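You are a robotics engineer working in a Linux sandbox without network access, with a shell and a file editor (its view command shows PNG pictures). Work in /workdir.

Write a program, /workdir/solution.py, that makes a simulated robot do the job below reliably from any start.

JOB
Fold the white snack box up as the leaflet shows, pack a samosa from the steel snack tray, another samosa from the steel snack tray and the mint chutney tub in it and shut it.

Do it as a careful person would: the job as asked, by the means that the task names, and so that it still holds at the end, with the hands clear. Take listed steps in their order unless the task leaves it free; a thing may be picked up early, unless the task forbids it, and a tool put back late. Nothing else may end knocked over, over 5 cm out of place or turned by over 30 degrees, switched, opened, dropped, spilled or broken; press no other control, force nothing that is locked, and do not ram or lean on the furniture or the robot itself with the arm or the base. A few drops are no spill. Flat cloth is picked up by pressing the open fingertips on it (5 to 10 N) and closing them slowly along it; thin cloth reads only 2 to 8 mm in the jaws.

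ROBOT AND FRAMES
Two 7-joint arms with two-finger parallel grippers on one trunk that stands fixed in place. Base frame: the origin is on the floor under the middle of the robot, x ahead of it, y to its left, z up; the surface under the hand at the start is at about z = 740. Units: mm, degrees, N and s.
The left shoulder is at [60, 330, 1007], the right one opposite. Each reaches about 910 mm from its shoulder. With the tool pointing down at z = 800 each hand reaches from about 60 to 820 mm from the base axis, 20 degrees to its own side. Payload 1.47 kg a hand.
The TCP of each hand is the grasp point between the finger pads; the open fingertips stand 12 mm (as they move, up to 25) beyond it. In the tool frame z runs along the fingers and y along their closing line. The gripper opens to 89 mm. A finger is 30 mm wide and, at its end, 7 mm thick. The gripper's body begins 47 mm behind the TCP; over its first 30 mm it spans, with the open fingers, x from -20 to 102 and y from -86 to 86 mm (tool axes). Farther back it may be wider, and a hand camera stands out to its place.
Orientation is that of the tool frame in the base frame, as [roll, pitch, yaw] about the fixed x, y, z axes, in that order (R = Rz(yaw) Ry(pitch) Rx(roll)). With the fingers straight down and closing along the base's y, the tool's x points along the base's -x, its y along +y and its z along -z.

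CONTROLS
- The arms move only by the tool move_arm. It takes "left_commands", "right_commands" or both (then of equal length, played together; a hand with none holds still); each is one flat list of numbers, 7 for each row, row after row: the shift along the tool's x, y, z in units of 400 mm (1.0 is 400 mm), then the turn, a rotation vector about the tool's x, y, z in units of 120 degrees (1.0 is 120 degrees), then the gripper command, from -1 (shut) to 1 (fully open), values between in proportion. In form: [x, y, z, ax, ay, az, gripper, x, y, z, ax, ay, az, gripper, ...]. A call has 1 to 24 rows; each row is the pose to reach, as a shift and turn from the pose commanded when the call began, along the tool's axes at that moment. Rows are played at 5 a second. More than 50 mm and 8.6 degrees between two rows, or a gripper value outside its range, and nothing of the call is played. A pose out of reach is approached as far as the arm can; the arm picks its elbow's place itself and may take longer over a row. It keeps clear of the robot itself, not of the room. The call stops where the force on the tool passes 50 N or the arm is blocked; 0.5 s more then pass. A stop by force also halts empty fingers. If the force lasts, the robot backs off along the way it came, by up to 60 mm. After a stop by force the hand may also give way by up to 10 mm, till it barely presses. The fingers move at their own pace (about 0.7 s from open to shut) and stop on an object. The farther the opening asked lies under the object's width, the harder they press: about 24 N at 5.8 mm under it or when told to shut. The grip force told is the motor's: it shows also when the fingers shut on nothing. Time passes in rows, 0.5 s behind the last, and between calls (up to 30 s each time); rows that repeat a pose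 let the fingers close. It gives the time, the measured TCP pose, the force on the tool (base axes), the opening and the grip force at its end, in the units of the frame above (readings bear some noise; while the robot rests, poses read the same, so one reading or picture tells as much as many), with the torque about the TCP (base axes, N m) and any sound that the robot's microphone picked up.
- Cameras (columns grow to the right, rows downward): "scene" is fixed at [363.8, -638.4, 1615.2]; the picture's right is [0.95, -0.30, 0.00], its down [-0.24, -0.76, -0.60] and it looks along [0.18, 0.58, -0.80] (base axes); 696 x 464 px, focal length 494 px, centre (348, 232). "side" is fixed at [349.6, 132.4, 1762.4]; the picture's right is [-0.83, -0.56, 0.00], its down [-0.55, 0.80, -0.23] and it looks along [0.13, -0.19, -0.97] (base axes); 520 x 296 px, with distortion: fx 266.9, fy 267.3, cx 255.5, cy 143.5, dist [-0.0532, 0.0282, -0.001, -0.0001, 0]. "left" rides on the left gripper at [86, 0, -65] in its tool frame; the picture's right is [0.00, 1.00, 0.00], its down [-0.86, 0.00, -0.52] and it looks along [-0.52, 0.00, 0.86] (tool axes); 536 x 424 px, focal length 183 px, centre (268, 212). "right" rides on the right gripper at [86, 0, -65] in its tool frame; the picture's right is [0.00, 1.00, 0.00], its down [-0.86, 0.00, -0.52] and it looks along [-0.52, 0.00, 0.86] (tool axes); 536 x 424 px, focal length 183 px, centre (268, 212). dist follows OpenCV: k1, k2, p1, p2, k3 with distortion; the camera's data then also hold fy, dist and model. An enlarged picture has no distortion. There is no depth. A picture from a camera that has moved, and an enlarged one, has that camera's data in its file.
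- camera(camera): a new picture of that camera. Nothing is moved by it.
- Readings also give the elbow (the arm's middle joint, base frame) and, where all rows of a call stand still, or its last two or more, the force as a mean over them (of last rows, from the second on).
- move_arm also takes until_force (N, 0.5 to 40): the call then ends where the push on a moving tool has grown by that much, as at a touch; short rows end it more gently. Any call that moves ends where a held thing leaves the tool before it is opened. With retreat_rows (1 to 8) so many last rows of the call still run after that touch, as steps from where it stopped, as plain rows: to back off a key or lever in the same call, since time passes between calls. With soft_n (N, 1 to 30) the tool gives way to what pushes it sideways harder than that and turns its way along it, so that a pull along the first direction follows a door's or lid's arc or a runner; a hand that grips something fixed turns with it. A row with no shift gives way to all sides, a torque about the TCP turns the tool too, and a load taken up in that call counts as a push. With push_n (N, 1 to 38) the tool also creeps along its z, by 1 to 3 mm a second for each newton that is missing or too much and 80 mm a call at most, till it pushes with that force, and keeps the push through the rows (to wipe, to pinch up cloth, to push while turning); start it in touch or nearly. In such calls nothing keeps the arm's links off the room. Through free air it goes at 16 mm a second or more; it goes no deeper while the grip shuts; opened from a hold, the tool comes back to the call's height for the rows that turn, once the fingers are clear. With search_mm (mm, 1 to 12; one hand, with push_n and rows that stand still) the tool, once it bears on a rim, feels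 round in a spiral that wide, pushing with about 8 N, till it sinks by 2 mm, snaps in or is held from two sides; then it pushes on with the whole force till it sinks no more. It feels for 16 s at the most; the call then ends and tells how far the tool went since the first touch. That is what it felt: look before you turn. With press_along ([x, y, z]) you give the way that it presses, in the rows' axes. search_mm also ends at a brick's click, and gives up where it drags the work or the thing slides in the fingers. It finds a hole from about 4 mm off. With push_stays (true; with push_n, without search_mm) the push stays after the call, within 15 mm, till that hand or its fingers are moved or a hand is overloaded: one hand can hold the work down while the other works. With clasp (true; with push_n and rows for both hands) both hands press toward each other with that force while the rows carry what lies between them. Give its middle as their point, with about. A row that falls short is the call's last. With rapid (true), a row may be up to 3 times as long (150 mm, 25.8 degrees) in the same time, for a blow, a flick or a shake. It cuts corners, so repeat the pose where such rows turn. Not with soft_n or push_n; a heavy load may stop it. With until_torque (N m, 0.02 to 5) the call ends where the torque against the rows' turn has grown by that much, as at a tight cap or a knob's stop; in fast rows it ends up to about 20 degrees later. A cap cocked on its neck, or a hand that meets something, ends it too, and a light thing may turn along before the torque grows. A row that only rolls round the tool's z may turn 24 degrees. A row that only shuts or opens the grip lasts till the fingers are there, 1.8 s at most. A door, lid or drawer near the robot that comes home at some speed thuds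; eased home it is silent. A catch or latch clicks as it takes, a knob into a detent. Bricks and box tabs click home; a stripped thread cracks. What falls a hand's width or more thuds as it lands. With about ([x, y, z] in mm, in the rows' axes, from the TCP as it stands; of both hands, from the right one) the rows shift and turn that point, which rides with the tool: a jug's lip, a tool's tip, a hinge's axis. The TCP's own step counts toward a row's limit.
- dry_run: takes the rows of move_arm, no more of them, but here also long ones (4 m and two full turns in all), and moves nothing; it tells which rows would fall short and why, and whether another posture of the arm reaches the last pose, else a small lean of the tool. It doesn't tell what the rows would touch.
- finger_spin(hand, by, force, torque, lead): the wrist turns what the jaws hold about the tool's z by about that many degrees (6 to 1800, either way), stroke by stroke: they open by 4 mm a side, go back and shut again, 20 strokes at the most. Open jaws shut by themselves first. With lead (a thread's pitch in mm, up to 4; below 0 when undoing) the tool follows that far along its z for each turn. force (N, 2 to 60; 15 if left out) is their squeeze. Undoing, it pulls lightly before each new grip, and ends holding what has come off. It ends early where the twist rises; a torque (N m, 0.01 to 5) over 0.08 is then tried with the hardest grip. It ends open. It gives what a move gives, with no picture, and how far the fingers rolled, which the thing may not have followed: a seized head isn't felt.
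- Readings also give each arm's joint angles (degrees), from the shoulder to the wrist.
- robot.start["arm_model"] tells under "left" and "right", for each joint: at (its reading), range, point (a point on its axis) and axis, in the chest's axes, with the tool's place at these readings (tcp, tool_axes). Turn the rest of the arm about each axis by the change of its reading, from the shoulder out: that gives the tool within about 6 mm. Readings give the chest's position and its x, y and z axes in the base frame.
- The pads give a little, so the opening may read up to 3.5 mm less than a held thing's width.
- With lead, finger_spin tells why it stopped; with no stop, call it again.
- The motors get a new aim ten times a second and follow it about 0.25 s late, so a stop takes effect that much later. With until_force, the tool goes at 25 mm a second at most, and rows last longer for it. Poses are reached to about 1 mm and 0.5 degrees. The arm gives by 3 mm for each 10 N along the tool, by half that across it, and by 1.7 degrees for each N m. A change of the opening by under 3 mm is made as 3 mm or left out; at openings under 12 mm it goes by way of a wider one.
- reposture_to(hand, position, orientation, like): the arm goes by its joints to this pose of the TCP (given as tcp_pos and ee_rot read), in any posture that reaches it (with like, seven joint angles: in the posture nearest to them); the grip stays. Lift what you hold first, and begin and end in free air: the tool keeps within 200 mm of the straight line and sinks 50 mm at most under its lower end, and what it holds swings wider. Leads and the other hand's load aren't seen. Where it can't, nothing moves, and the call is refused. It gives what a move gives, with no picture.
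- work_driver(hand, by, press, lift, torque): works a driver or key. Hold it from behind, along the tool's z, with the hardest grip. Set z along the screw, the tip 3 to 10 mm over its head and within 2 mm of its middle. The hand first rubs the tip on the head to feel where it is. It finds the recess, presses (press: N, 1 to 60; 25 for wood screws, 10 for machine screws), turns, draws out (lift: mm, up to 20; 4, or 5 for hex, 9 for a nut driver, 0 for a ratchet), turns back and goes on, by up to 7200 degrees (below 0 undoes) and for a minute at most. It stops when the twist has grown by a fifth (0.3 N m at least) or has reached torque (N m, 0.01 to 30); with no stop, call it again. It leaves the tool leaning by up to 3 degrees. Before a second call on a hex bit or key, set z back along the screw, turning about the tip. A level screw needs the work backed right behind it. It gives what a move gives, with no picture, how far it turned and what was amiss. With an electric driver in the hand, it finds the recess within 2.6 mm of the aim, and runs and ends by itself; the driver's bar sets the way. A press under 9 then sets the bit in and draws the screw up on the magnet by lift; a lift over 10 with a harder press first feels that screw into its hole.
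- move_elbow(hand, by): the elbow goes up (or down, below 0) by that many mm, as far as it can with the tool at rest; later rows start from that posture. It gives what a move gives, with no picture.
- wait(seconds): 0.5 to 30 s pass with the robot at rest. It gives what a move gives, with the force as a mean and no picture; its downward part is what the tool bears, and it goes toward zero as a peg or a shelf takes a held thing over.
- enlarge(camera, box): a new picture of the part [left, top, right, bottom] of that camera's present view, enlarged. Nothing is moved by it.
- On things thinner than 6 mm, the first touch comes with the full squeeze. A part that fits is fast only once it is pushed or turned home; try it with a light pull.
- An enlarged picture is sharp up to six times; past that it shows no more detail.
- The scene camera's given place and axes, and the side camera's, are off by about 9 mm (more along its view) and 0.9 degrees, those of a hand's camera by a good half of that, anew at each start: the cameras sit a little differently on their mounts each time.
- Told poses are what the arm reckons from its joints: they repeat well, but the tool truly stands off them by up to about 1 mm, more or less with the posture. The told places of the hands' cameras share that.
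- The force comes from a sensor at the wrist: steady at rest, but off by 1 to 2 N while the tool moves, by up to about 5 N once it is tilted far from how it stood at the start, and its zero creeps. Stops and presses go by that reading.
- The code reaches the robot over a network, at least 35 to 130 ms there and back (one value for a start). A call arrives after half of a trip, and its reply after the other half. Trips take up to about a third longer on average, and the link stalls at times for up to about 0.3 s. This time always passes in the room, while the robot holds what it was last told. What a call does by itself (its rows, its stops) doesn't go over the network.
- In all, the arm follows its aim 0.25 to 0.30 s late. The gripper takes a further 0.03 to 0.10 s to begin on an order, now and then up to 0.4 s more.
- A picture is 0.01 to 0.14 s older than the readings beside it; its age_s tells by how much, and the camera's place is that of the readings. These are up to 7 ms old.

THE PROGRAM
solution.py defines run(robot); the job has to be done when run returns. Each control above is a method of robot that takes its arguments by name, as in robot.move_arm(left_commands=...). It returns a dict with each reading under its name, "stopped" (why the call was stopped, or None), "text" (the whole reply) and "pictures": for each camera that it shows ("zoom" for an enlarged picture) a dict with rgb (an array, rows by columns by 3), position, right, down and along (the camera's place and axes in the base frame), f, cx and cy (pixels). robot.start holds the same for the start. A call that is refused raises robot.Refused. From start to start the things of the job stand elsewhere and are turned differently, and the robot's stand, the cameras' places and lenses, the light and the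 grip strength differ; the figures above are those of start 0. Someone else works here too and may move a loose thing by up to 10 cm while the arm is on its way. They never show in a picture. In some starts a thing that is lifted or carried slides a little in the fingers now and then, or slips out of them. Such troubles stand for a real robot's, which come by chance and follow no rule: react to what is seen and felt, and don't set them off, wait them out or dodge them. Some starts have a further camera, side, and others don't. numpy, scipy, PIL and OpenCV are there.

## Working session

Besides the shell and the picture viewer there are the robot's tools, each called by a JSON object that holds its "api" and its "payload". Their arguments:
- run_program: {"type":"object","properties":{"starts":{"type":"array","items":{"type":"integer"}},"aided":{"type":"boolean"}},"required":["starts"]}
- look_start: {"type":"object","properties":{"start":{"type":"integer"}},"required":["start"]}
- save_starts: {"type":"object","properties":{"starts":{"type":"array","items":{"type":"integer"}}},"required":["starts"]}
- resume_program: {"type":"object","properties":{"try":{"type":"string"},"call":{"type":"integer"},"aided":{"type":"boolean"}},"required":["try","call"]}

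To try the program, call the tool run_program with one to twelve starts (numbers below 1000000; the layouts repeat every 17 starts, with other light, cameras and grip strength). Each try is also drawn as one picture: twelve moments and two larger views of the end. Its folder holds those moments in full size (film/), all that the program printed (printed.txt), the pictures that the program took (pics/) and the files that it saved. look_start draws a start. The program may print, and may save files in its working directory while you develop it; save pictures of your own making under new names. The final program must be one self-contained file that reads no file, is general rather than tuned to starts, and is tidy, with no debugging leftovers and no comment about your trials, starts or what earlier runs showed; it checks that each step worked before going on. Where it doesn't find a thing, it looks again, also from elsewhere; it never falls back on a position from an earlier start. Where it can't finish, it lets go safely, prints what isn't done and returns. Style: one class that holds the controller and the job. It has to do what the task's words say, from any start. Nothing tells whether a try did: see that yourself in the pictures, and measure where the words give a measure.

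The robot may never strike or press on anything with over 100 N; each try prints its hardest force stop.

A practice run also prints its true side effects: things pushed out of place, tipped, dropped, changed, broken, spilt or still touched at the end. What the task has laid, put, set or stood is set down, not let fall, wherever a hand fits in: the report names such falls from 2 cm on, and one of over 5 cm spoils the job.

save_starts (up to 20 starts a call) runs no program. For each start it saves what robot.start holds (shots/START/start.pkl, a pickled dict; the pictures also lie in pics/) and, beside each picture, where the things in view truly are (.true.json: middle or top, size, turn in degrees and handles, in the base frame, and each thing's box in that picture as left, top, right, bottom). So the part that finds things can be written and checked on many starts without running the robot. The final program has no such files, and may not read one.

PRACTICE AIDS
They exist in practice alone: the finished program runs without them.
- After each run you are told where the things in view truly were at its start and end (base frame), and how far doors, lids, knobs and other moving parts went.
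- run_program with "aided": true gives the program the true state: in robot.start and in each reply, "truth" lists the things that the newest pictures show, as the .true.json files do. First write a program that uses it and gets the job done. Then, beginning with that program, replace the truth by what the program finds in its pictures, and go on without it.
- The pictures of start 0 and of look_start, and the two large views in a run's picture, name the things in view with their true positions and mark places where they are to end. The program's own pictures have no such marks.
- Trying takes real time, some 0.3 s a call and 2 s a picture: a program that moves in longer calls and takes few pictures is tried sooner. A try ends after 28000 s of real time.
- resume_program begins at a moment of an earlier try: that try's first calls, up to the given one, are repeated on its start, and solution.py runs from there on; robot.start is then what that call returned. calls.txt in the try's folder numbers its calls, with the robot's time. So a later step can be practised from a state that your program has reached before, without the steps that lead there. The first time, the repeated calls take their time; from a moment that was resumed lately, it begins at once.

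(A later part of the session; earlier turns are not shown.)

```bash
cd /workdir; sed -n 1,520p solution.py
```

```text
"""Fold a snack box from its flat blank, pack two samosas and a chutney tub in it, and shut it.

Lengths are in mm, angles in degrees and forces in N. The box frame has its origin on the counter
under the middle of the floor, x toward the robot, y toward the lid and z up. Headings in that
frame count from x toward y.
"""
import re
from contextlib import suppress
from types import SimpleNamespace

import cv2
import numpy as np
from scipy import ndimage
from scipy.optimize import least_squares
from scipy.spatial.transform import Rotation

HANDS = ('left', 'right')
COUNTER = 740.0
UP = np.array([0.0, 0.0, 1.0])


def other_hand(hand):
    return HANDS[hand == 'left']


def vec(*values):
    return np.array(values, float)


def unit(v):
    return v / np.linalg.norm(v, axis=-1, keepdims=True)


def cos(angle):
    return np.cos(np.radians(angle))


def sin(angle):
    return np.sin(np.radians(angle))


def wrap(angle):
    return (angle + 180) % 360 - 180


def way(angle):
    """The level unit vector with this heading."""
    return vec(cos(angle), sin(angle), 0)


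def heading(v):
    return np.degrees(np.arctan2(v[1], v[0]))


def turn(axis, angle):
    return Rotation.from_rotvec(unit(np.asarray(axis, float)) * np.radians(angle)).as_matrix()


def tip_length(opening):
    """How far the fingertips stand beyond the TCP; they swing forward as they close."""
    return np.sqrt(55 ** 2 - (opening / 2 - 9) ** 2) - 30


ROUND = np.array([way(angle) for angle in range(0, 360, 6)])


def blank_panels():
    """The flat blank: name -> (parent, point on the crease, heading away from it, outline).

    The floor and the back wall both count from the counter, since either may lie on it while the other is tipped up.
    """
    def whole(*half):
        return list(half) + [(-x, y) for x, y in reversed(half)]

    panels = {
        'floor': (None, (0, 79.6), -90, whole((96, -79.6), (96, 79.6))),
        'front wall': ('floor', (0, -79.6), -90, whole((96, -79.6), (96, -135.8))),
        'wall top': ('front wall', (0, -135.8), -90, whole((94, -135.8), (94, -140.5))),
        'inner wall': ('wall top', (0, -140.5), -90, whole(
            (94, -140.5), (91, -193.8), (69, -193.8), (67, -196), (37, -196), (35, -193.8))),
        'back wall': (None, (0, 79.6), 90, whole((96, 79.6), (96, 135.6))),
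        'lid': ('back wall', (0, 135.6), 90, whole((92.5, 135.6), (92.5, 287))),
        'flap': ('lid', (0, 287), 90, whole((89, 287), (76.8, 336.8))),
    }
    ear = [(98, 77.2), (150.7, 77.2), (150.7, 116.3), (140.5, 136.3), (98, 136.3)]
    wing = [(92.5, 140), (100, 142), (112, 148.5), (123, 161), (135, 179), (141.8, 196), (141.8, 264.2), (92.5, 283.7)]
    for name, sx in (('near', 1), ('far', -1)):
        side = [(96, -77.2), (152, -77.2), (152, 77.2), (96, 77.2)]
        panels[f'{name} side'] = ('floor', (96 * sx, 0), 90 - 90 * sx, [(x * sx, y) for x, y in side])
        panels[f'{name} wing'] = ('lid', (92.5 * sx, 0), 90 - 90 * sx, [(x * sx, y) for x, y in wing])
        for end, sy in (('back', 1), ('front', -1)):
            panels[f'{name} {end} ear'] = (f'{name} side', (0, 77.2 * sy), 90 * sy, [(x * sx, y * sy) for x, y in ear])
    return panels


PANELS = blank_panels()
NAMES = list(PANELS)

# What the pictures are fitted to: the box's x, y and yaw, each crease's angle, each camera's mounting error,
# and how far each arm stands off the place that it reckons.
POSE = slice(0, 3)
CREASE = {name: 3 + i for i, name in enumerate(NAMES)}
FRONT = [CREASE['front wall'], CREASE['wall top'], CREASE['inner wall']]
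LID = [CREASE['back wall'], CREASE['lid']]
TIP = [CREASE['floor'], CREASE['back wall']]
MOUNT = {'left': slice(-16, -10), 'right': slice(-10, -4)}
OFFSET = {'left': [-4, -3], 'right': [-2, -1]}
STATE_SIZE = 3 + len(NAMES) + 16


def panel_chart():
    """A map of the flat blank, two cells a mm, that holds each panel's number (-1 off the card)."""
    chart = np.full((1200, 1200), -1, np.int16)
    for i, name in enumerate(NAMES):
        cells = (np.array(PANELS[name][3]) + (300, 230)) * 2
        cv2.fillPoly(chart, [np.round(cells * 8).astype(np.int32)], i, shift=3)
    return chart


CHART = panel_chart()


def panel_at(points):
    cells = np.clip(np.round((points[..., :2] + (300, 230)) * 2), 0, 1199).astype(int)
    return CHART[cells[..., 1], cells[..., 0]]


def edge_samples():
    """Points along every panel's outline, with the outward normal, and whether the card is cut there or which crease it is."""
    rows = []
    for i, name in enumerate(NAMES):
        outline = np.array(PANELS[name][3], float)
        sense = np.sign(cv2.contourArea(outline.astype(np.float32), oriented=True))
        for a, b in zip(outline, np.roll(outline, -1, axis=0)):
            count = int(np.linalg.norm(b - a) / 6)
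            dx, dy = unit(b - a) * sense
            rows += [(i, *(a + (b - a) * (k + 0.5) / count), 1, dy, -dx, 0) for k in range(count)]
    rows = np.array(rows)
    panel, point, normal = rows[:, 0].astype(int), rows[:, 1:4], rows[:, 4:7]
    neighbour = panel_at(point + 0.9 * normal)
    crease = CREASE['floor'] + np.maximum(panel, neighbour)
    return SimpleNamespace(panel=panel, point=point, normal=normal, cut=neighbour < 0, crease=crease)


EDGES = edge_samples()


def folded(state):
    """Each panel's rotation and shift from the flat blank to the box frame."""
    rotations, shifts = {None: np.eye(3)}, {None: np.zeros(3)}
    for name, (parent, point, away, _) in PANELS.items():
        pivot, fold = vec(*point, 1), turn(way(away - 90), state[CREASE[name]])
        rotations[name] = rotations[parent] @ fold
        shifts[name] = shifts[parent] + rotations[parent] @ (pivot - fold @ pivot)
    return np.array([rotations[name] for name in NAMES]), np.array([shifts[name] for name in NAMES])


def pixels(image, uv):
    """The image's values at these (column, row) places, interpolated."""
    flat = uv.reshape(-1, 2).astype(np.float32)
    padded = np.resize(flat, (len(flat) // 512 + 1, 512, 2))
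    values = cv2.remap(image, padded, None, cv2.INTER_LINEAR, borderMode=cv2.BORDER_REPLICATE)
    return values.reshape(-1, *image.shape[2:])[:len(flat)].reshape(uv.shape[:-1] + image.shape[2:])


def signed_distance(mask):
    return ndimage.distance_transform_edt(mask) - ndimage.distance_transform_edt(~mask)


MAP_CELL = 4
MAP = np.dstack(np.meshgrid(np.arange(100, 1000, MAP_CELL), np.arange(-800, 700, MAP_CELL), COUNTER, indexing='ij'))


def stage_needs():
    """What each stage of the job asks of the place where the box lies, in the box frame.

    hold: which hand pins the card, at what y, with what force and lean.
    front, lid: where that hand's wrist goes, as (x, y, the camera's heading).
    clear: circles (x, y, radius) that the fingers need free. firm: the same, where they bear on the counter.
    raises: the panels that no longer lie on the counter after it.
    """
    on_floor, on_lid = (0, -55, -90), (0, 73, -90)
    ears = [(x, y) for x in (-125, 125) for y in (60, 160)]
    stages = {
        'sides': dict(
            hold=('front', -70, 24, 0), front=[on_floor], lid=[(167, 5, 180), (110, 5, 180), (-135, 35, 180)],
            clear=[(-174, 10, 24), (174, 10, 24)], firm=[(157, 5, 10)], raises=('side', ' ear')),
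        'back ears': dict(
            hold=('front', -70, 24, 0), front=[on_floor], lid=[(x, y, 90) for x, y in ears],
            clear=[(-125, 150, 28), (125, 150, 28)]),
        'front ears': dict(
            hold=('lid', 70, 24, 0), front=[(x, -y, -90) for x, y in ears], lid=[(0, 55, 90)],
            clear=[(-125, -150, 28), (125, -150, 28)]),
        'front wall': dict(
            hold=('lid', 70, 24, 0), front=[(0, -210, -90), (0, -50, -90), (0, -30, 180), (170, -77, 180)], lid=[(0, 55, 90)],
            clear=[(0, -218, 26)], firm=[(0, -199, 12)], raises=('front wall', 'wall top', 'inner wall')),
        'back wall': dict(front=[(0, -77, 180), (0, -195, 180)], lid=[(0, 437, 90), (0, 210, 90)], clear=[(0, 365, 26)]),
        'flap': dict(
            hold=('front', 152, 30, 20), front=[on_lid], lid=[(0, 352, 90), (0, 255, 90)],
            clear=[(0, 360, 26)], firm=[(0, 342, 12)], raises=('flap',)),
        'far wing': dict(
            hold=('front', 152, 30, 20), front=[on_lid], lid=[(-130, 250, 180)], clear=[(-164, 250, 24)], raises=('far wing',)),
        'near wing': dict(
            hold=('front', 152, 30, 20), front=[on_lid], lid=[(157, 250, 180), (100, 250, 180)],
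            clear=[(164, 250, 24)], firm=[(147, 250, 10)], raises=('near wing',)),
        'packing': dict(front=[(-46, 14, 180), (46, 14, 180)]),
        'lid': dict(front=[(0, -170, -90), (0, -100, -90)], lid=[(0, 440, 90), (0, 10, 90)], clear=[(0, 330, 30), (0, 425, 35)]),
    }
    needs, lying = {}, list(NAMES)
    for stage, given in stages.items():
        corners = np.concatenate([PANELS[name][3] for name in lying])
        along = EDGES.point[EDGES.cut & np.isin(EDGES.panel, [NAMES.index(name) for name in lying])][::5, :2]
        card = np.unique(np.round(np.concatenate([corners, along]) / 6) * 6, axis=0)
        needs[stage] = SimpleNamespace(
            hold=given.get('hold'), card=np.column_stack([card, np.full(len(card), 4)]),
            **{key: np.array(given.get(key, []), float).reshape(-1, 3) for key in ('front', 'lid', 'clear', 'firm')})
        lying = [name for name in lying if not name.endswith(given.get('raises', ()))]
    return needs


NEEDS = stage_needs()

# Panels that are pried off the counter and bent past their angle, since card springs back: the place on the crease,
# how far along it the blade moves on, the panel's length, how far it is first bent, and the angles it may rest at.
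FOLDS = {
    'near side': ((96, 5), 45, 56, 159, (86, 92)),
    'far side': ((-96, 5), 45, 56, 157.5, (86, 92)),
    'flap': ((0, 287), 0, 49.8, 146, (80, 89)),
    'far wing': ((-92.5, 250), 0, 49.3, 164, (92, 99)),
    'near wing': ((92.5, 250), 0, 49.3, 164, (92, 99)),
}
SLOTS = (('samosa', (46, 14)), ('samosa', (-46, 14)), ('chutney tub', (0, -24)))


class Trouble(Exception):
    """A step could not be done."""


class Packer:
    """The controller of both arms and the job."""

    def __init__(self, robot):
        self.robot = robot
        self.reading = robot.start
        chest = np.array(robot.start['chest position'], float)
        self.shoulder = {hand: chest + robot.start['arm_model'][hand]['point'][0] for hand in HANDS}
        self.aim = {hand: (*self.measured(hand), 89) for hand in HANDS}
        self.rest_force = {hand: np.zeros(3) for hand in HANDS}
        self.clicks = 0
        self.arms_met = False
        self.state = np.zeros(STATE_SIZE)
        self.handedness = 1
        self.hands = {}
        self.tint = {}
        self.to_edge = self.to_things = self.to_tray = self.tray = self.supply = None
        self.holding = self.carrying = None

    # ------------------------------------------------------------------ readings and moves

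    def note(self, reply):
        if 'left_tcp_pos' in reply:
            self.reading = reply
        self.clicks += sum(line.count('click') for line in reply['text'].splitlines() if line.startswith('heard'))
        self.arms_met |= 'meet the other arm' in reply['text']
        return reply

    def measured(self, hand):
        return (np.array(self.reading[f'{hand}_tcp_pos'], float),
                Rotation.from_euler('xyz', self.reading[f'{hand}_ee_rot'], degrees=True).as_matrix())

    def sync(self, hand):
        self.aim[hand] = (*self.measured(hand), self.aim[hand][2])

    def tare(self, hand):
        self.rest_force[hand] = np.array(self.reading[f'{hand}_force'], float)

    def felt(self, hand):
        """The force on the tool since it was last tared, in base axes."""
        return self.reading[f'{hand}_force'] - self.rest_force[hand]

    def wait(self, seconds):
        self.note(self.robot.wait(seconds=seconds))

    def rows(self, paths, step):
        """Cut paths of (position, rotation, opening) into rows; a None keeps what was there before."""
        rows, last = {hand: [] for hand in paths}, {hand: self.aim[hand] for hand in paths}
        for i in range(max(map(len, paths.values()))):
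            legs = {}
            for hand, path in paths.items():
                goal = [old if new is None else new for old, new in zip(last[hand], path[min(i, len(path) - 1)])]
                legs[hand] = (last[hand], goal, Rotation.from_matrix(last[hand][1].T @ goal[1]).as_rotvec(degrees=True))
                last[hand] = goal
            need = max(max(np.linalg.norm(b[0] - a[0]) / step, np.linalg.norm(spin) / 8.4) for a, b, spin in legs.values())
            count = max(1, int(np.ceil(need - 1e-6)))
            for hand, (a, b, spin) in legs.items():
                for f in np.arange(1, count + 1) / count:
                    rotation = a[1] @ Rotation.from_rotvec(spin * f, degrees=True).as_matrix()
                    rows[hand].append((a[0] + (b[0] - a[0]) * f, rotation, a[2] + (b[2] - a[2]) * f))
        return rows

    def encode(self, hand, rows):
        origin, axes, _ = self.aim[hand]
        numbers = []
        for position, rotation, opening in rows:
            spin = Rotation.from_matrix(axes.T @ rotation).as_rotvec(degrees=True)
            numbers += [*((position - origin) @ axes / 400), *(spin / 120), np.clip(opening / 44.5 - 1, -1, 1)]
        return [float(n) for n in numbers]

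    def play(self, paths, step=45, **options):
        """Move the hands along their paths, by at most step mm a row. Gives why they stopped early, or None."""
        rows, resumes = self.rows(paths, step), 12
        while total := len(next(iter(rows.values()))):
            count = int(np.ceil(total / np.ceil(total / 24)))
            commands = {f'{hand}_commands': self.encode(hand, rows[hand][:count]) for hand in rows}
            reply = self.note(self.robot.move_arm(**commands, **options))
            stopped = reply['stopped']
            for hand in rows:
                self.aim[hand] = rows[hand][count - 1]
                miss = np.linalg.norm(self.measured(hand)[0] - self.aim[hand][0])
                short = 'short' in reply['text'] and miss > 6 and not stopped
                if stopped or short or 'push_n' in options:
                    self.sync(hand)
                if short and 'push_n' not in options:
                    raise Trouble(f'the {hand} arm fell short of its pose')
            if stopped and 'left the tool' in stopped and not self.carrying and resumes:
                played = min(int(re.search(r'\d+', stopped).group()), total - 1)
                rows, resumes = self.rows({hand: rest[played:] for hand, rest in rows.items()}, step), resumes - 1
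                continue
            if stopped and ('left the tool' in stopped or 'until_force' in options):
                return stopped
            if stopped:
                raise Trouble(stopped)
            rows = {hand: rest[count:] for hand, rest in rows.items()}
        return None

    def move(self, hand, path, step=45, **options):
        return self.play({hand: path}, step, **options)

    def press(self, hand, force, direction=-UP, rows=6, opening=None, **options):
        """Bear on something with this force."""
        along = [float(v) for v in direction @ self.aim[hand][1]]
        return self.move(hand, [(None, None, opening)] * rows, push_n=force, press_along=along, **options)

    def settle(self, hand, path):
        """Move into free air and rest there. A press leaves the robot's own aim deeper than the tool, so take it afresh."""
        self.move(hand, path + [(None, None, None)])
        goal = self.aim[hand]
        self.sync(hand)
        if np.linalg.norm(self.aim[hand][0] - goal[0]) > 3:
            self.move(hand, [goal])

    def within_reach(self, hand, position, fingers=-UP, least=0):
        """The nearest place at the same height that the arm reaches, with the fingers pointing this way."""
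        wrist = position - 247 * fingers - self.shoulder[hand]
        out = wrist * (1, 1, 0)
        return position - out + unit(out) * np.clip(np.linalg.norm(out), least, 66 + np.sqrt(644 ** 2 - wrist[2] ** 2))

    def way_up(self, hand, height):
        """A path straight up to this height over the counter, that bends in where the arm is too short for that."""
        (x, y, z), axes, _ = self.aim[hand]
        levels = np.linspace(z, max(z, COUNTER + height), 3)[1:]
        return [(self.within_reach(hand, vec(x, y, level), axes[:, 2]), None, None) for level in levels]

    def rise(self, hand, height):
        self.settle(hand, self.way_up(hand, height))

    def twist(self, hand, position, rotation):
        """How far the wrist is turned from having its camera away from the shoulder, and the tool's tilt."""
        tilt = Rotation.align_vectors([rotation[:, 2]], [-UP])[0]
        return wrap(heading(tilt.inv().apply(rotation[:, 0])) - heading(position - self.shoulder[hand])), tilt.as_rotvec()

    def route(self, hand, goal, height):
        """A path up, across and gently down, on which the wrist turns the way that keeps it off its stop."""
        start = self.aim[hand]
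        a, b = (vec(*pose[0][:2], max(pose[0][2], COUNTER + height)) for pose in (start, goal))
        (twist_a, tilt_a), (twist_b, tilt_b) = self.twist(hand, *start[:2]), self.twist(hand, *goal[:2])
        path = self.way_up(hand, height)
        for f in (1 / 3, 2 / 3, 1):
            position = a + (b - a) * f
            level = self.tool_axes(heading(position - self.shoulder[hand]) + twist_a + (twist_b - twist_a) * f)
            axes = Rotation.from_rotvec(tilt_a + (tilt_b - tilt_a) * f).as_matrix() @ level
            path.append((self.within_reach(hand, position, axes[:, 2]), axes, start[2] + (goal[2] - start[2]) * f))
        return path + [(goal[0] + UP * gap, *goal[1:]) for gap in (30, 15, 6, 0) if gap == 0 or goal[0][2] + gap < b[2]]

    def travel(self, hand, goal, height=125):
        return self.move(hand, self.route(hand, goal, height))

    def reposture(self, hand, position, rotation, swivel=0):
        """Go to a pose in free air by the joints, with the elbow up over the line to the tool, or swivelled out."""
        sign = -1 if hand == 'left' else 1
        out = position - self.shoulder[hand]
        shoulder, elbow = (np.interp(np.hypot(*out[:2]), (300, 660), ends) for ends in ((-10, 50), (165, 75)))
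        twist = self.twist(hand, position, rotation)[0]
        like = vec(sign * heading(out), shoulder, 0, elbow, 0, 180 - shoulder - elbow, -sign * twist)
        like += swivel * vec(-0.85, 0, 1, 0, -0.9, 0, 0.55)
        self.note(self.robot.reposture_to(
            hand=hand, position=[float(v) for v in position], like=[float(v) for v in like],
            orientation=[float(v) for v in Rotation.from_matrix(rotation).as_euler('xyz', degrees=True)]))
        self.sync(hand)

    def spread_elbow(self, hand, pose, swivel):
        """Go to a pose in free air and swivel the elbow out there, if it can, so that the forearm keeps off the other arm."""
        self.travel(hand, pose)
        with suppress(self.robot.Refused):
            self.reposture(hand, *pose[:2], swivel)

    @staticmethod
    def tool_axes(camera_heading, nod=0):
        """Fingers down, the camera toward this heading (base frame); a nod leans the hand toward its camera."""
        x, z = way(camera_heading) * cos(nod) - UP * sin(nod), -UP * cos(nod) - way(camera_heading) * sin(nod)
        return np.column_stack([x, np.cross(z, x), z])

    # ------------------------------------------------------------------ poses about the box

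    def place(self, x, y, z):
        origin, axes = self.frame()
        return origin + axes @ vec(x, y, z)

    def in_box(self, points):
        origin, axes = self.frame()
        return (points - origin) @ axes

    def direction(self, angle):
        return self.frame()[1] @ way(angle)

    def between(self, at, camera, opening, nod=0):
        """The pose with the point midway between the fingertips at this place of the box frame."""
        axes = self.tool_axes(heading(self.direction(camera)), nod)
        return self.place(*at) - axes[:, 2] * tip_length(opening), axes, opening

    def pad(self, at, toward, camera, opening, lean=0):
        """The pose with the tip of one pad, the one toward this heading, at this place; a lean dips that pad."""
        side = self.direction(toward)
        axes = turn(np.cross(UP, side), lean) @ self.tool_axes(heading(self.direction(camera)))
        side = side * cos(lean) - UP * sin(lean)
        return self.place(*at) - side * opening / 2 - axes[:, 2] * tip_length(opening), axes, opening

    def blade(self, at, push, camera, lean=0, opening=16):
        """The pose with the leading corners of the fingertips' narrow sides at this place; it leans the way it pushes."""
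        sign = np.sign(cos(camera - push))
        position, axes, _ = self.between(at, camera, opening, lean * sign)
        return position - axes[:, 0] * 15 * sign, axes, opening

    # ------------------------------------------------------------------ seeing the box

    def prepare(self, hand, picture):
        """A hand camera's picture with the maps that the searches use."""
        rgb = picture['rgb'].astype(np.float32)
        log = np.log(cv2.GaussianBlur(rgb, (0, 0), 0.6) + 12)
        grey = rgb.mean(axis=2)
        black = (grey < 0.3 * np.percentile(grey, 80)).astype(np.uint8)
        hidden = cv2.dilate(cv2.morphologyEx(black, cv2.MORPH_OPEN, np.ones((6, 6))), np.ones((7, 7)))
        view = SimpleNamespace(
            hand=hand, rgb=rgb, log=log, warmth=log[..., 0] - log[..., 2], f=picture['f'],
            centre=vec(picture['cx'], picture['cy']) - 0.5, position=np.array(picture['position'], float),
            axes=np.array([picture['right'], picture['down'], picture['along']], float).T)
        gripper_body = int(self.project(view, view.position + view.axes @ (0, 38, 47.5))[1])
        hidden[:3], hidden[min(gripper_body, len(hidden) - 3):], hidden[:, :3], hidden[:, -3:] = 1, 1, 1, 1
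        rays = unit(np.dstack([*((np.indices(grey.shape)[::-1].T - view.centre) / view.f).T, np.ones(grey.shape)])) @ view.axes.T
        other, axes = self.measured(other_hand(hand))
        balls = [(other - back * axes[:, 2], 56) for back in range(85, 250, 40)]
        if self.carrying == hand:
            balls.append((self.measured(hand)[0], 38))
        for centre, radius in balls:
            hidden[rays @ (centre - view.position) > np.sqrt(np.sum((centre - view.position) ** 2) - radius ** 2)] = 1
        view.clear = (1 - hidden).astype(np.float32)
        return view

    def photograph(self, hand):
        reply = self.note(self.robot.camera(camera=hand))
        return self.prepare(hand, reply['pictures'][hand])

    def eye(self, view, state=None):
        """The camera's place and axes, corrected for its mounting error."""
        state = self.state if state is None else state
        shift, spin = state[MOUNT[view.hand]].reshape(2, 3)
        position = view.position + view.axes @ shift + vec(*state[OFFSET[view.hand]], 0)
        return position, view.axes @ Rotation.from_rotvec(spin, degrees=True).as_matrix()

    def project(self, view, points, state=None):
        position, axes = self.eye(view, state)
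        p = (points - position) @ axes
        return np.where(p[..., 2:] > 20, p[..., :2] / np.maximum(p[..., 2:], 20) * view.f + view.centre, -50)

    def frame(self, state=None):
        """The box frame's origin and axes. It is left-handed where the lid lies to the left."""
        x, y, yaw = (self.state if state is None else state)[POSE]
        return vec(x, y, COUNTER), np.column_stack([way(yaw) * self.handedness, way(yaw + 90), UP])

    def placed(self, state):
        """Each panel's rotation and shift from the flat blank to the base frame."""
        origin, axes = self.frame(state)
        rotations, shifts = folded(state)
        return axes @ rotations, origin + shifts @ axes.T

    def edges_in(self, view, state):
        """The edge samples that this view should show: as a dark cut face, as an outline or as the ridge of a fold."""
        rotations, shifts = self.placed(state)
        own = rotations[EDGES.panel]
        points = np.einsum('nij,nj->ni', own, EDGES.point) + shifts[EDGES.panel]
        normals, faces = np.einsum('nij,nj->ni', own, EDGES.normal), own[:, :, 2]
        eye = self.eye(view, state)[0]
        rays, ranges = unit(points - eye), np.linalg.norm(points - eye, axis=1)
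        width, facing = -2 * np.sum(normals * rays, axis=1) * view.f / ranges, np.sign(np.sum(faces * rays, axis=1))
        across = unit(np.cross(np.cross(normals, faces), rays))
        across *= np.sign(np.sum(across * normals, axis=1))[:, None]
        fold = state[EDGES.crease] * ~EDGES.cut
        dark, ridge = EDGES.cut & (width > 1.1), (fold > 30) & (facing > 0)
        offset = normals * np.tan(np.radians(fold.clip(0, 100) / 2))[:, None] - faces * (facing * ~dark)[:, None]
        points = points + offset
        ranges = np.linalg.norm(points - eye, axis=1)

        def first_card(targets):
            lines = np.einsum('pji,nj->pni', rotations, unit(targets - eye))
            starts = np.einsum('pji,pj->pi', rotations, eye - shifts)[:, None]
            reach = (1 - starts[..., 2]) / (lines[..., 2] + 1e-9)
            hit = (panel_at(starts + reach[..., None] * lines) == np.arange(len(NAMES))[:, None]) & (reach > 0)
            return np.where(hit, reach, np.inf).min(axis=0)

        aside = across * (1.5 + 2 * ranges / view.f)[:, None]
```

```bash
cd /workdir; ls runs/112_start303; cat runs/112_start303/printed.txt; sed -n 1,100p runs/112_start303/calls.txt | cut -c1-200
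```

```text
calls.txt
film
film.png
pics
printed.txt
solution.py
sides: stopped in row 4 (right hand): the force on the tool passed its limit at 50 N (the readings are from after the stop); the commanded pose is now the measured one; trying again
The box is folded, packed and shut.
1 1.3 s move_arm
2 2.5 s move_arm
3 6.9 s reposture_to
4 8.2 s move_arm
5 9.3 s move_arm
6 13.3 s reposture_to
7 13.4 s camera
8 13.6 s camera
9 17.8 s move_arm
10 17.9 s camera
11 18.1 s camera
12 21.4 s move_arm
13 21.5 s camera
14 21.7 s camera
15 27.0 s move_arm
16 27.2 s camera
17 27.3 s camera
18 32.5 s move_arm
19 36.0 s move_arm
20 39.5 s move_arm
21 39.6 s camera
22 45.9 s move_arm
23 50.4 s move_arm
24 52.3 s move_arm
25 53.7 s move_arm
26 54.8 s move_arm
27 56.5 s move_arm
28 57.6 s move_arm
29 59.3 s move_arm
30 63.2 s move_arm
31 67.0 s move_arm
32 67.2 s camera
33 73.4 s move_arm
34 77.9 s move_arm
35 79.8 s move_arm
36 84.7 s move_arm
37 86.4 s move_arm
38 87.3 s move_arm
39 89.0 s move_arm
40 92.9 s move_arm
41 96.8 s move_arm
42 97.0 s camera
43 101.3 s move_arm
44 104.4 s move_arm
45 106.7 s move_arm
46 109.0 s move_arm
47 111.6 s move_arm
48 111.8 s camera
49 117.3 s move_arm
50 119.3 s move_arm
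51 121.4 s move_arm
52 125.3 s move_arm
53 127.8 s move_arm
54 129.1 s move_arm
55 130.2 s move_arm
56 131.5 s move_arm
57 136.2 s move_arm
58 140.1 s move_arm
59 143.7 s wait
60 144.6 s move_arm
61 146.7 s wait
62 148.9 s wait
63 151.2 s move_arm
64 155.1 s move_arm
65 155.2 s camera
66 160.4 s move_arm
67 162.5 s move_arm
68 164.2 s wait
69 165.5 s move_arm
70 169.4 s move_arm
71 169.5 s camera
72 172.6 s move_arm
73 172.7 s camera
74 177.4 s move_arm
75 179.0 s reposture_to
76 181.7 s move_arm
77 183.5 s move_arm
78 185.6 s move_arm
79 189.5 s move_arm
80 191.9 s move_arm
81 193.3 s move_arm
82 194.4 s move_arm
83 195.3 s move_arm
84 196.2 s move_arm
85 198.0 s move_arm
86 200.1 s move_arm
87 204.0 s move_arm
88 206.5 s move_arm
89 207.8 s move_arm
90 208.9 s move_arm
91 209.8 s move_arm
92 211.1 s move_arm
93 215.8 s move_arm
94 219.5 s move_arm
95 223.1 s wait
96 224.2 s move_arm
97 226.3 s wait
98 227.4 s move_arm
99 229.6 s wait
100 230.7 s move_arm
```

```bash
cd /workdir; grep -n "def " solution.py | sed -n 45,140p; cat src/p6.py | sed -n 1,175p
```

```text
426:    def between(self, at, camera, opening, nod=0):
431:    def pad(self, at, toward, camera, opening, lean=0):
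438:    def blade(self, at, push, camera, lean=0, opening=16):
446:    def prepare(self, hand, picture):
469:    def photograph(self, hand):
473:    def eye(self, view, state=None):
480:    def project(self, view, points, state=None):
485:    def frame(self, state=None):
490:    def placed(self, state):
496:    def edges_in(self, view, state):
513:        def first_card(targets):
532:    def response(view, edges, offsets):
536:        def profile(shift):
547:    def search(self, view, span, spin, step):
568:    def search_crease(self, view, name):
587:    def fit(self, views, slack, radii=(5, 2.5, 1.5)):
602:            def misses(values):
616:    def locate(self, view, creases=()):
639:    def still_there(self, hand):
646:    def angle(self, name):
649:    def hover(self, hand, spot, camera=None, height=125):
656:    def inspect(self, hand, y, *creases):
672:    def overview(self, aside):
680:    def spot_blank(self, view):
687:    def survey(self):
717:    def from_above(self, view, points):
723:    def hues(self, view, colour):
728:    def like_counter(self, view, colour):
732:    def map_counter(self, views):
748:        def hulls(*masks):
759:    def map_tray(self):
771:    def samosas(grid, cell, golden):
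787:    def tubs(grid, cell, green):
806:    def snacks_in(self, view):
813:        def hues_at(height):
830:    def mapped(field, points):
835:    def laid(self, poses, points):
840:    def room(self, field, poses, circles):
844:    def reach(self, hand, poses, wrists):
852:    def elbow_room(self, poses):
859:    def margin(self, poses, stage):
868:    def better_pose(self, stage):
885:    def poses_along(self, start, goal, pose_of):
894:    def side_grip(self, hand, poses):
896:        def ease(grip):
905:    def drag(self, goal, alone=False):
923:    def hold_tray(self, hand):
934:    def clear_tray(self):
947:    def turn_round(self):
977:    def pinch_front(self):
988:    def pull(self, goal):
996:    def release(self):
1003:    def set_upright(self):
1026:    def park(self, hand):
1030:    def get_ready(self, stage):
1077:    def beside(self, crease, away, camera):
1079:        def at(beyond, z, lean=0, shift=0, push=away + 180):
1083:    def pry(self, hand, at, away, length, top):
1109:    def fold(self, name):
1161:    def turn_ear(self, side, end):
1166:        def at(x, y, z, opening):
1190:    def on_inner_wall(wall, hook, distance):
1192:        def out(angle):
1198:    def raise_front(self, hand):
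1203:        def blade(y, z):
1215:    def roll_front(self, hand):
1217:        def pose(wall, hook):
1238:    def lock_front(self, hand):
1243:        def at(z):
1255:    def fold_front(self):
1275:    def swung(self, pose, pivot, start, toward, angle):
1281:    def behind_lid(self, angle, length=208):
1283:        def out(angle):
1293:    def raise_back(self):
1316:    def swing_lid(self):
1320:        def in_front(y, z):
1339:    def shut(self):
1365:    def look_down(self, hand, spot):
1371:    def in_slot(self, snack, kind, slot):
1377:    def grasp(self, hand, snack, others):
1402:    def reach_for(self, hand, kind, filled):
1404:        def loose(view, near):
1424:    def gripping(self, hand):
1427:    def pick(self, hand, pose, width, soft):
1442:    def set_down(self, hand, lowest):
1451:    def carry(self, hand, slot, width, nod):
1453:        def over(x, y, z):
1470:    def pack(self):
1491:    def withdraw(self):
1507:    def do(self, stage):
1526:    def run(self):
1542:def run(robot):

    # ------------------------------------------------------------------ folding

    def beside(self, crease, away, camera):
        """Poses of a blade that works on a panel: by its distance beyond the crease, its height, lean and shift along y."""
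        def at(beyond, z, lean=0, shift=0, push=away + 180):
            return self.blade(vec(crease[0], crease[1] + shift, z) + beyond * way(away), push, camera, lean)
        return at

    def pry(self, hand, at, away, length, top):
        """Press against a flat panel's cut edge and swing it up by friction. Gives how far out of place the edge was met."""
        inward = -self.direction(away)
        self.travel(hand, at(length + 5, 4, 12))
        for _ in range(6):
            self.tare(hand)
            self.move(hand, [at(length + 5, -4, 12)], 1, until_force=2.5)
            self.press(hand, 5, inward, rows=7)
            offset = self.measured(hand)[0] - at(length, 0, 12)[0]
            error, ground = -offset @ inward, offset[2]
            arc = [at(error + (length - 2) * cos(a), ground + (length - a / 22.5) * sin(a), 12) for a in range(0, top + 1, 5)]
            caught = abs(error) < 6
            for part, step in ((arc[:4], 1.2), (arc[4:], 2)):
                if caught:
                    self.move(hand, part, step)
                    caught = -self.felt(hand) @ inward > 1
            height = self.measured(hand)[0][2] - at(0, 0, 12)[0][2]
            if caught:
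                self.move(hand, [at(length * cos(top) + 10, height, 12), at(length + 5, height - 5, 12)], 8)
                self.settle(hand, [at(length + 5, 10, 12)])
                return error - 0.8
            self.move(hand, [at(length + 9, height + 3, 12)], 8)
            self.settle(hand, [at(length + 7, 6, 12)])
            self.move(hand, [at(length + 5, 4, 12)])
        raise Trouble('a panel could not be pried off the counter')

    def fold(self, name):
        """Fold a side, a wing or the flap so that it rests at its angle."""
        crease, shift, length, top, (low, high) = FOLDS[name]
        hand, away, target = self.hands['lid'], PANELS[name][2], (low + high) / 2
        at = self.beside(crease, away, 90 if name == 'flap' else 180)
        view_at = 100 if 'side' in name else 262
        changing = [name] + [other for other in NAMES if PANELS[other][0] == name]
        self.inspect(hand, view_at, *changing)
        bent = False
        for _ in range(6):
            rest = self.angle(name)
            if low <= rest <= high:
                return
            if rest > high:
                self.travel(hand, at(-28, length - 8, 0, shift, away))
                self.move(hand, [at((length - 4) * cos(target) - 1, length - 8, 0, shift, away)], 4)
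                self.wait(1)
                self.move(hand, [at(-20, length - 8, 0, shift, away)], 8)
                low = FOLDS[name][4][0] - 2
            else:
                if rest < 60:
                    if name == 'far side':
                        self.spread_elbow(hand, at(length + 5, 150, 12), 45)
                    error = self.pry(hand, at, away, length, 30) if rest < 12 else 0
                    if rest >= 12:
                        self.travel(hand, at(length + 5, 10, 12))
                    self.move(hand, [at(length + 2, 2, 12, shift / 3)], 8)
                    arc = [(error + 0.5 + length * cos(a), length * sin(a) - 12, np.interp(a, (25, 60), (12, 4)))
                           for a in range(15, 61, 5)]
                    self.move(hand, [at(*point, shift / 3) for point in arc], 3)
                else:
                    self.travel(hand, at(length * cos(rest) + 14, 0.64 * length, 4, shift))
                    top = min(top + (target - rest) * 1.3 * bent, 174)
                reach = 0.67 * length
                path = [at(beyond * length, z * length, 0, shift)
                        for beyond, z in ((0.25, 0.64), (0, 0.6), (-0.43, 0.52), (-0.6, 0.4))]
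                deepest = at(-reach, 1 - (1 + reach * sin(top)) / cos(top), 0, shift)
                self.move(hand, path + [deepest], 7)
                self.wait(3)
                for _ in range(4):
                    held_off = self.measured(hand)[0][2] - deepest[0][2]
                    if held_off > 1:
                        self.move(hand, [(self.aim[hand][0] - UP * min(held_off / 2, 2.5), None, None)], 1)
                    self.wait(1.5)
                    if held_off <= 1:
                        break
                self.move(hand, path[:1:-1] + [at(-6, 0.62 * length, 0, shift), at(29, length + 10, 4, shift)], 15)
                bent = True
            self.state[[CREASE[other] for other in changing]] = [target] + [-28] * (len(changing) - 1)
            self.inspect(hand, view_at, *changing)
        raise Trouble(f'the {name} would not stay at its angle')

    def turn_ear(self, side, end):
        """Turn an ear in, and squeeze it toward its side wall so that it stays there."""
        name, sx, sy = f'{side} {end} ear', 1 if side == 'near' else -1, 1 if end == 'back' else -1
        hand, gap = self.hands['lid' if end == 'back' else 'front'], 22.5

        def at(x, y, z, opening):
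            return self.pad((sx * x, sy * y, z), 90 + 90 * sx, 90 * sy, opening)

        self.inspect(hand, 100 * sy, name)
        for attempt in range(4):
            rest = self.angle(name)
            if 86 <= rest <= 104:
                return
            if rest < 20:
                self.travel(hand, at(72, 124, 10, 60 + max(0, -rest - 25)), 100)
                self.move(hand, [at(38, 124, 10, 60), at(24, 120, 10, 60), at(12, 112, 10, 60)], 10)
                self.move(hand, [at(30, 135, 14, 60), at(35, 160, 20, 50), at(105, 158, 32, 30), at(100, 132, 32, 30)], 25)
            else:
                self.travel(hand, at(103, 145, 32, 30), 100)
                gap = max(gap - (90 - rest) * 1.4 * (attempt > 0 and rest > 70), 12)
            path = [at(106 - 36 * sin(a), 92 + 36 * cos(a), 32, 24 + a / 5) for a in range(30, 91, 15)]
            self.move(hand, path + [at(68, 80, 32, 32), at(69, 62, 32, 28), at(97 - gap, 50, 32, gap)], 10)
            self.wait(4)
            self.move(hand, [at(68, 60, 32, 29), at(68, 80, 32, 29), at(68, 96, 40, 29), at(68, 100, 70, 29)], 15)
            self.state[CREASE[name]] = 90
            self.inspect(hand, 100 * sy, name)
        raise Trouble(f'the {name} would not stay turned in')

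    @staticmethod
    def on_inner_wall(wall, hook, distance):
        """The y and z of a point on the inner wall's outer face, with the front wall raised and the rest hooked over."""
        def out(angle):
            return vec(-cos(angle), sin(angle))

        top = np.interp(hook, (0, 30, 90, 165), (0, 13, 14, 90))
        return vec(-79.6, 1) + 56.2 * out(wall) + 4.7 * out(wall + top) + distance * out(wall + hook) + out(wall + hook - 90)

    def raise_front(self, hand):
        """Pry up the inner wall, and push on it till the front wall has risen with it."""
        at = self.beside((0, -137.5), -90, -90)
        error = self.pry(hand, at, -90, 56, 60)

        def blade(y, z):
            return at(error - 137.5 - y, z)

        self.move(hand, [blade(-198, 8)], 8)
        self.move(hand, [blade(*(self.on_inner_wall(0, hook, 53) - (0.5, 14))) for hook in range(25, 76, 10)], 3)
        keys = [(0, 75), (5, 90), (40, 92), (78, 92)]
        angles = np.concatenate([np.linspace(a, b, 5)[1:] for a, b in zip(keys, keys[1:])])
        self.move(hand, [blade(*self.on_inner_wall(wall, hook, 39)) for wall, hook in angles], 5)
        self.wait(3)
        self.move(hand, [blade(-75, 80), blade(-110, 85), blade(-150, 75)], 10)
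        self.state[FRONT] = 42, 2, 46

    def roll_front(self, hand):
        """Roll the inner wall over the ears with one finger while the other backs the front wall, and pinch both together."""
        def pose(wall, hook):
            total = wall + hook
            y, z = self.on_inner_wall(wall, hook, 32) - vec(6, 1.5) * np.interp(total, (185, 200), (1, 0))
            lean = np.interp(total, (210, 260), (-20, 0))
            behind = -79.6 - 56.2 * cos(wall) - np.interp(total, (160, 195), (18, 1.5))
            return self.pad((0, y, z), 90, 180, 40 if total < 120 else max(0, (y - behind) / cos(lean)), lean)

        hooked = self.angle('wall top') + self.angle('inner wall')
        keys = [(44, 51), (60, 75), (75, 92), (85, 100), (90, 110), (90, 125), (90, 140), (90, 155), (90, 170)]
        keys = [(wall, max(hook, min(hooked, 170 - wall) * (hooked > 70))) for wall, hook in keys]
        first = pose(*keys[0])
        self.travel(hand, (first[0] - 33 * (self.direction(90) * sin(sum(keys[0])) + UP * cos(sum(keys[0]))), *first[1:]), 100)
        self.move(hand, [first], 6)
        self.state[FRONT] = 52, 44, 70
        self.tare(hand)
        for a, b in zip(keys, keys[1:]):
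            self.move(hand, [pose(*angles) for angles in np.linspace(a, b, 5)[1:]], 4)
            if np.linalg.norm(self.felt(hand)) > 25:
                raise Trouble('the inner wall has caught on something')
        self.move(hand, [self.between((0, -77, 24), 180, 0)] * 3, 3)

    def lock_front(self, hand):
        """Push the wall's top down with the crook of the fingers till both tabs click into the floor.

        The hand leans, so that the inner pad guides the wall; a pinch under little load draws tabs that miss over their slots.
        """
        def at(z):
            return self.swung(self.between((0, -78.5, z), 180, 12, -42), (0, -78.5, z + 40), UP, way(90), 7)

        self.move(hand, [self.between((0, -77, 24), 180, 12)] * 3 + [at(30)])
        self.move(hand, [at(23)], 3)
        for force, opening in ((8, 12), (18, 12), (28, 12), (8, 0), (30, 12), (5, 0), (34, 12), (3, 0), (38, 12)):
```

```bash
cd /workdir; sed -n 100,135p runs/112_start303/calls.txt | tr '\n' ';'; echo; ls runs/112_start303/film runs/112_start303/pics | grep -v json | tr '\n' ' '; sed -n 885,1074p solution.py; sed -n 1488,1543p solution.py
```

```text
100 230.7 s move_arm;101 232.8 s wait;102 234.9 s wait;103 237.2 s move_arm;104 241.1 s move_arm;105 241.2 s camera;106 244.3 s move_arm;107 244.5 s camera;108 247.5 s move_arm;109 249.8 s move_arm;110 252.3 s move_arm;111 255.4 s move_arm;112 260.0 s wait;113 262.3 s move_arm;114 264.4 s move_arm;115 264.5 s camera;116 267.1 s move_arm;117 267.2 s camera;118 270.1 s move_arm;119 272.4 s move_arm;120 274.9 s move_arm;121 278.0 s move_arm;122 282.6 s wait;123 284.9 s move_arm;124 287.0 s move_arm;125 287.1 s camera;126 288.8 s move_arm;127 290.1 s move_arm;128 292.8 s move_arm;129 294.9 s move_arm;130 295.0 s camera;131 297.7 s move_arm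;132 300.8 s move_arm;133 303.1 s move_arm;134 306.1 s move_arm;135 308.2 s move_arm;
runs/112_start303/film: 00_0s.png 01_39s.png 02_63s.png 03_107s.png 04_164s.png 05_211s.png 06_293s.png 07_368s.png 08_509s.png 09_703s.png 10_781s.png 11_878s.png  runs/112_start303/pics: 000_left.png 000_right.png 000_scene.png 000_side.png 009_left.png 010_right.png 012_left.png 013_right.png 016_left.png 017_right.png 020_left.png 021_right.png 027_left.png 042_left.png 056_left.png 064_right.png 086_right.png 093_right.png 095_right.png 133_right.png 135_right.png 145_right.png 147_right.png 156_right.png 162_right.png 168_left.png 178_left.png 180_left.png 189_left.png 191_left.png 210_left.png 237_left.png 243_right.png 258_right.png 261_left.png 268_right.png 270_right.png 287_right.png 289_right.png 305_right.png 307_right.png 324_right.png 331_left.png 334_left.png 337_left.png 339_left.png 342_left.png 344_left.png 363_left.png 368_left.png 370_left.png 372_left.png 374_left.png 388_left.png 392_left.png 394_left.png 396_left.png 398_left.png 400_left.png 402_left.png 404_left.png 406_left.png 408_left.png 416_left.png 420_left.png 423_left.png 425_left.png 450_left.png     def poses_along(self, start, goal, pose_of):
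        """The hand poses that pose_of() gives while the box is thought to go from one pose to another."""
        known, poses = self.state[POSE].copy(), []
        for part in np.linspace(0, 1, 5):
            self.state[POSE] = start + (goal - start) * part
            poses.append(pose_of())
        self.state[POSE] = known
        return poses

    def side_grip(self, hand, poses):
        """How one open hand best bears on a flat side wall: so narrow a panel turns with the fingers."""
        def ease(grip):
            x, camera = grip
            return min(self.reach(hand, poses, vec([x, 0, camera])).min(),
                       self.room(self.to_edge, poses, vec([x, -45, 15], [x, 45, 15])).min(),
                       self.room(self.to_things, poses, vec([x + 86 * cos(camera), 0, 0])).min())

        x, camera = max(((x, camera) for x in (-124, 124) for camera in (0, 180)), key=ease)
        return {hand: ((x, 0, 2), camera, 89)}

    def drag(self, goal, alone=False):
        """Draw the open blank along under the fingertips of both hands, or of the lid's hand alone; it lags behind them."""
        here = self.state[POSE].copy()
        shift = (goal - here) * min(1, 130 / np.linalg.norm((goal - here) * (1, 1, 3)))
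        ends = np.array([here - 0.15 * shift, here + 1.2 * shift])
        grips = self.side_grip(self.hands['lid'], ends) if alone else {
            self.hands['front']: ((0, -130, 2), 180, 0), self.hands['lid']: ((0, 200, 2), 180, 0)}
        paths = {hand: self.poses_along(*ends, lambda: self.between(*grip)) for hand, grip in grips.items()}
        for hand, path in paths.items():
            self.travel(hand, (path[0][0] + 3 * UP, *path[0][1:]))
        force = 14 if alone else 9
        self.play({hand: [(None, None, None)] * 6 for hand in paths}, push_n=force)
        paths = {hand: [(vec(*p[:2], self.aim[hand][0][2]), r, w) for p, r, w in path] for hand, path in paths.items()}
        self.play(paths, 10, push_n=force)
        self.state[POSE] += shift
        for hand in paths:
            self.rise(hand, 125)

    def hold_tray(self, hand):
        """Hold the tray down by the long rim that is farther from the box."""
        middle, across, width = self.tray
        rims = [middle + way(across) * side * (width / 2 - 6) for side in (-1, 1)]
        rim = max(rims, key=lambda spot: np.linalg.norm(spot - self.place(0, 0, 0)))
        camera = min((across, across + 180), key=lambda angle: abs(wrap(angle - heading(rim - self.shoulder[hand]))))
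        self.travel(hand, (rim + 60 * UP, self.tool_axes(camera), 60))
        if not self.move(hand, [(rim + 22 * UP, None, None)], 4, until_force=4):
            raise Trouble("the tray's rim was not felt")
        self.press(hand, 14, push_stays=True)

    def clear_tray(self):
        """If the tray stands on the blank, draw the blank out from under it by the shortest way."""
        card, shifts = NEEDS['sides'].card, np.concatenate([ROUND * distance for distance in range(4, 160, 4)])
        for _ in range(4):
            if self.room(self.to_tray, self.state[None, POSE], card)[0] > -4:
                return
            goals = self.state[POSE] + shifts
            self.hold_tray(self.hands['front'])
            self.drag(goals[np.argmax(self.room(self.to_things, goals, card).clip(None, 12))], alone=True)
            self.rise(self.hands['front'], 125)
            self.inspect(self.hands['lid'], 70)
        raise Trouble('the blank would not come out from under the tray')

    def turn_round(self):
        """Turn a blank whose lid points at the tray, by the way that keeps it clear of things and well on the counter."""
        hand, wanted, card = self.hands['lid'], 90 + 90 * self.handedness, NEEDS['sides'].card[::2]
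        if abs(wrap(self.state[POSE][2] - wanted)) < 60:
            return
        axes = np.arange(200, 760, 20), -self.handedness * np.arange(-160, 760, 20), np.arange(0, 360, 7.5)
        grid = np.stack(np.meshgrid(*axes, indexing='ij'), axis=-1)
        poses = grid.reshape(-1, 3)
        room = np.min([self.room(self.to_things, poses, card), self.room(self.to_edge, poses, card) + 75,
                       220 - abs(np.linalg.norm(poses[:, :2] - self.shoulder[hand][:2], axis=1) - 470)], axis=0)
        toll = (1 + np.maximum(35 - room, 0) ** 2 / 50).reshape(grid.shape[:3])
        to_go, turned = np.full(toll.shape, np.inf), abs(wrap(grid[..., 2] - wanted)) < 20
        to_go[turned] = -np.min([self.margin(grid[turned], stage) for stage in NEEDS], axis=0).clip(None, 10)
        for _ in range(120):
            to_go = np.minimum(to_go, ndimage.minimum_filter(to_go, 3, mode=('nearest', 'nearest', 'wrap')) + toll)
        self.hover(self.hands['front'], self.supply + 200 * UP)
        for _ in range(24):
            self.inspect(hand, 70)
            shifts = grid - self.state[POSE]
            shifts[..., 2] = wrap(shifts[..., 2])
            distance = np.linalg.norm(shifts * (1, 1, 3), axis=-1)
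            start = node = np.unravel_index(np.argmin(distance), distance.shape)
            for _ in range(4):
                around = [tuple((node + np.array(step) - 1) % toll.shape) for step in np.ndindex(3, 3, 3)]
                node = min(around, key=lambda near: to_go[near] + 0.01 * np.sum(np.subtract(near, node) != 0))
            if turned[start] and distance[node] < 60:
                return
            self.drag(self.state[POSE] + shifts[node], alone=True)
        raise Trouble('the blank would not turn round')

    def pinch_front(self):
        """Hold the box by the middle of its locked front wall."""
        hand = self.hands['front']
        self.travel(hand, self.between((0, -77.3, 70), 180, 36))
        if self.move(hand, [self.between((0, -77.3, 36), 180, 36)], 5, until_force=4):
            raise Trouble('something is in the way of the hand that holds the box')
        self.holding = SimpleNamespace(hand=hand, hold=None, at=self.in_box(self.aim[hand][0]))
        self.move(hand, [(None, None, 0)] * 2)
        if self.reading[f'{hand}_grip_width'] < 2:
            raise Trouble('the front wall is not between the fingers')

    def pull(self, goal):
        """Slide the box along by its front wall."""
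        self.pinch_front()
        path = self.poses_along(self.state[POSE].copy(), goal, lambda: self.between((0, -77.3, 33), 180, 0))
        self.move(self.hands['front'], path[1:], 12)
        self.state[POSE] = goal
        self.release()

    def release(self):
        if self.holding:
            hand, self.holding = self.holding.hand, None
            if self.aim[hand][2] < 36:
                self.move(hand, [(None, None, 36)] * 2)
            self.rise(hand, 125)

    def set_upright(self):
        """Pinning the raised lid down has tipped the box up behind it; press it back onto the counter by its front wall."""
        hand = self.hands['front']
        self.park(other_hand(hand))
        for _ in range(3):
            tilt = self.angle('floor')
            path = [self.between((0, 79.6 - 157 * cos(a) + 57 * sin(a), 1 + 157 * sin(a) + 57 * cos(a)), -90, 16)
                    for a in np.linspace(tilt + 8, 0, 6)]
            self.travel(hand, path[0], 170)
            self.move(hand, path, 5, until_force=4)
            self.hover(hand, self.place(0, 0, 190), -90, 190)
            view, known, fits = self.photograph(hand), self.state, []
            for angles in ((0, tilt + 5), (tilt, 0)):
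                self.state = known.copy()
                self.state[TIP] = angles
                fits.append((self.locate(view), self.state))
                if fits[-1][0] > 0.8:
                    break
            self.state = max(fits, key=lambda fit: fit[0])[1]
            if self.angle('floor') == 0:
                return
        raise Trouble('the box would not stand on its floor again')

    def park(self, hand):
        y, camera = (-200, -90) if hand == self.hands['front'] else (340, 90)
        self.hover(hand, self.place(0, y, 190), camera, 150)

    def get_ready(self, stage):
        """Bring the box to where a stage can be done, and pin it down with the hand that the stage leaves free."""
        hold = NEEDS[stage].hold
        if self.holding and self.holding.hold == hold and self.margin(self.state[None, POSE], stage)[0] >= 0:
            return
        self.release()
        if self.angle('floor') > 0:
            self.set_upright()
        if stage == 'sides':
            self.clear_tray()
            self.turn_round()
        role, y, force, lean = hold or ('front', -70, 0, 0)
        hand = self.hands[role]
        for _ in range(6):
            self.park(other_hand(hand))
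            self.inspect(hand, y + (-30 if role == 'front' else 30))
            goal = self.better_pose(stage)
            if goal is None:
                break
            if self.angle('front wall') > 80:
                self.pull(goal)
            else:
                self.drag(goal)
        else:
            raise Trouble('the box would not slide to where there is room')
        if self.margin(self.state[None, POSE], stage)[0] < -12:
            raise Trouble('there is no room for this on the counter')
        if hold:
            side = -90 if role == 'front' else 90
            if self.arms_met:
                self.spread_elbow(hand, self.blade((0, y, 150), side, side, lean, 46), 35)
            self.travel(hand, self.blade((0, y, 62), side, side, lean, 46))
            if y > 80:
                self.state[TIP] = self.angle('back wall') - 5, 0
            if self.move(hand, [self.blade((0, y, 5), side, side, lean, 46)], 5, until_force=4):
                raise Trouble('something is in the way of the hand that holds the box')
            self.tare(hand)
            self.holding = SimpleNamespace(hand=hand, hold=hold, at=self.in_box(self.aim[hand][0]))
            for part in (0.35, 1):
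                self.press(hand, part * force, rows=8, push_stays=True, soft_n=1.5)
            if self.felt(hand)[2] < force / 2:
                raise Trouble('the box is not held down')
            if y > 80:
                self.inspect(self.hands['lid'], 262, 'floor')


    # ------------------------------------------------------------------ the job

    def withdraw(self):
        """Set down what is carried, and take both hands up and off the box; together, if one is in the other's way."""
        if self.carrying:
            self.sync(self.carrying)
            self.set_down(self.carrying, COUNTER + 24)
        for hand in sorted(HANDS, key=lambda hand: bool(self.holding) and hand == self.holding.hand):
            self.sync(hand)
            self.move(hand, [(self.aim[hand][0] + 3 * UP, None, max(self.aim[hand][2], 30))] * 2)
            try:
                self.rise(hand, 190)
            except Trouble:
                self.play({either: self.way_up(either, self.aim[either][0][2] - COUNTER + 150) for either in HANDS})
            if self.holding and hand != self.holding.hand:
                self.park(hand)
        self.holding = None

    def do(self, stage):
        """Do a stage; after a mishap, look afresh and go on from what is seen."""
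        work = {
            'sides': lambda: [self.fold(f'{side} side') for side in ('near', 'far')],
            'back ears': lambda: [self.turn_ear(side, 'back') for side in ('far', 'near')],
            'front ears': lambda: [self.turn_ear(side, 'front') for side in ('far', 'near')],
            'front wall': self.fold_front, 'back wall': self.raise_back, 'packing': self.pack, 'lid': self.shut,
        }.get(stage, lambda: self.fold(stage))
        for tries_left in (2, 1, 0):
            try:
                self.get_ready(stage)
                work()
                return
            except Trouble as trouble:
                if not tries_left:
                    raise
                print(f'{stage}: {trouble}; trying again')
                self.withdraw()

    def run(self):
        left = list(NEEDS)
        try:
            self.survey()
            while left:
                self.do(left[0])
                left.pop(0)
            print('The box is folded, packed and shut.')
        except (Trouble, self.robot.Refused) as trouble:
            print(f'Stopped: {trouble}. Not done: {", ".join(left)}.')
        try:
            self.withdraw()
        except (Trouble, self.robot.Refused) as trouble:
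            print(f'The hands could not be taken clear: {trouble}.')


def run(robot):
    Packer(robot).run()
```

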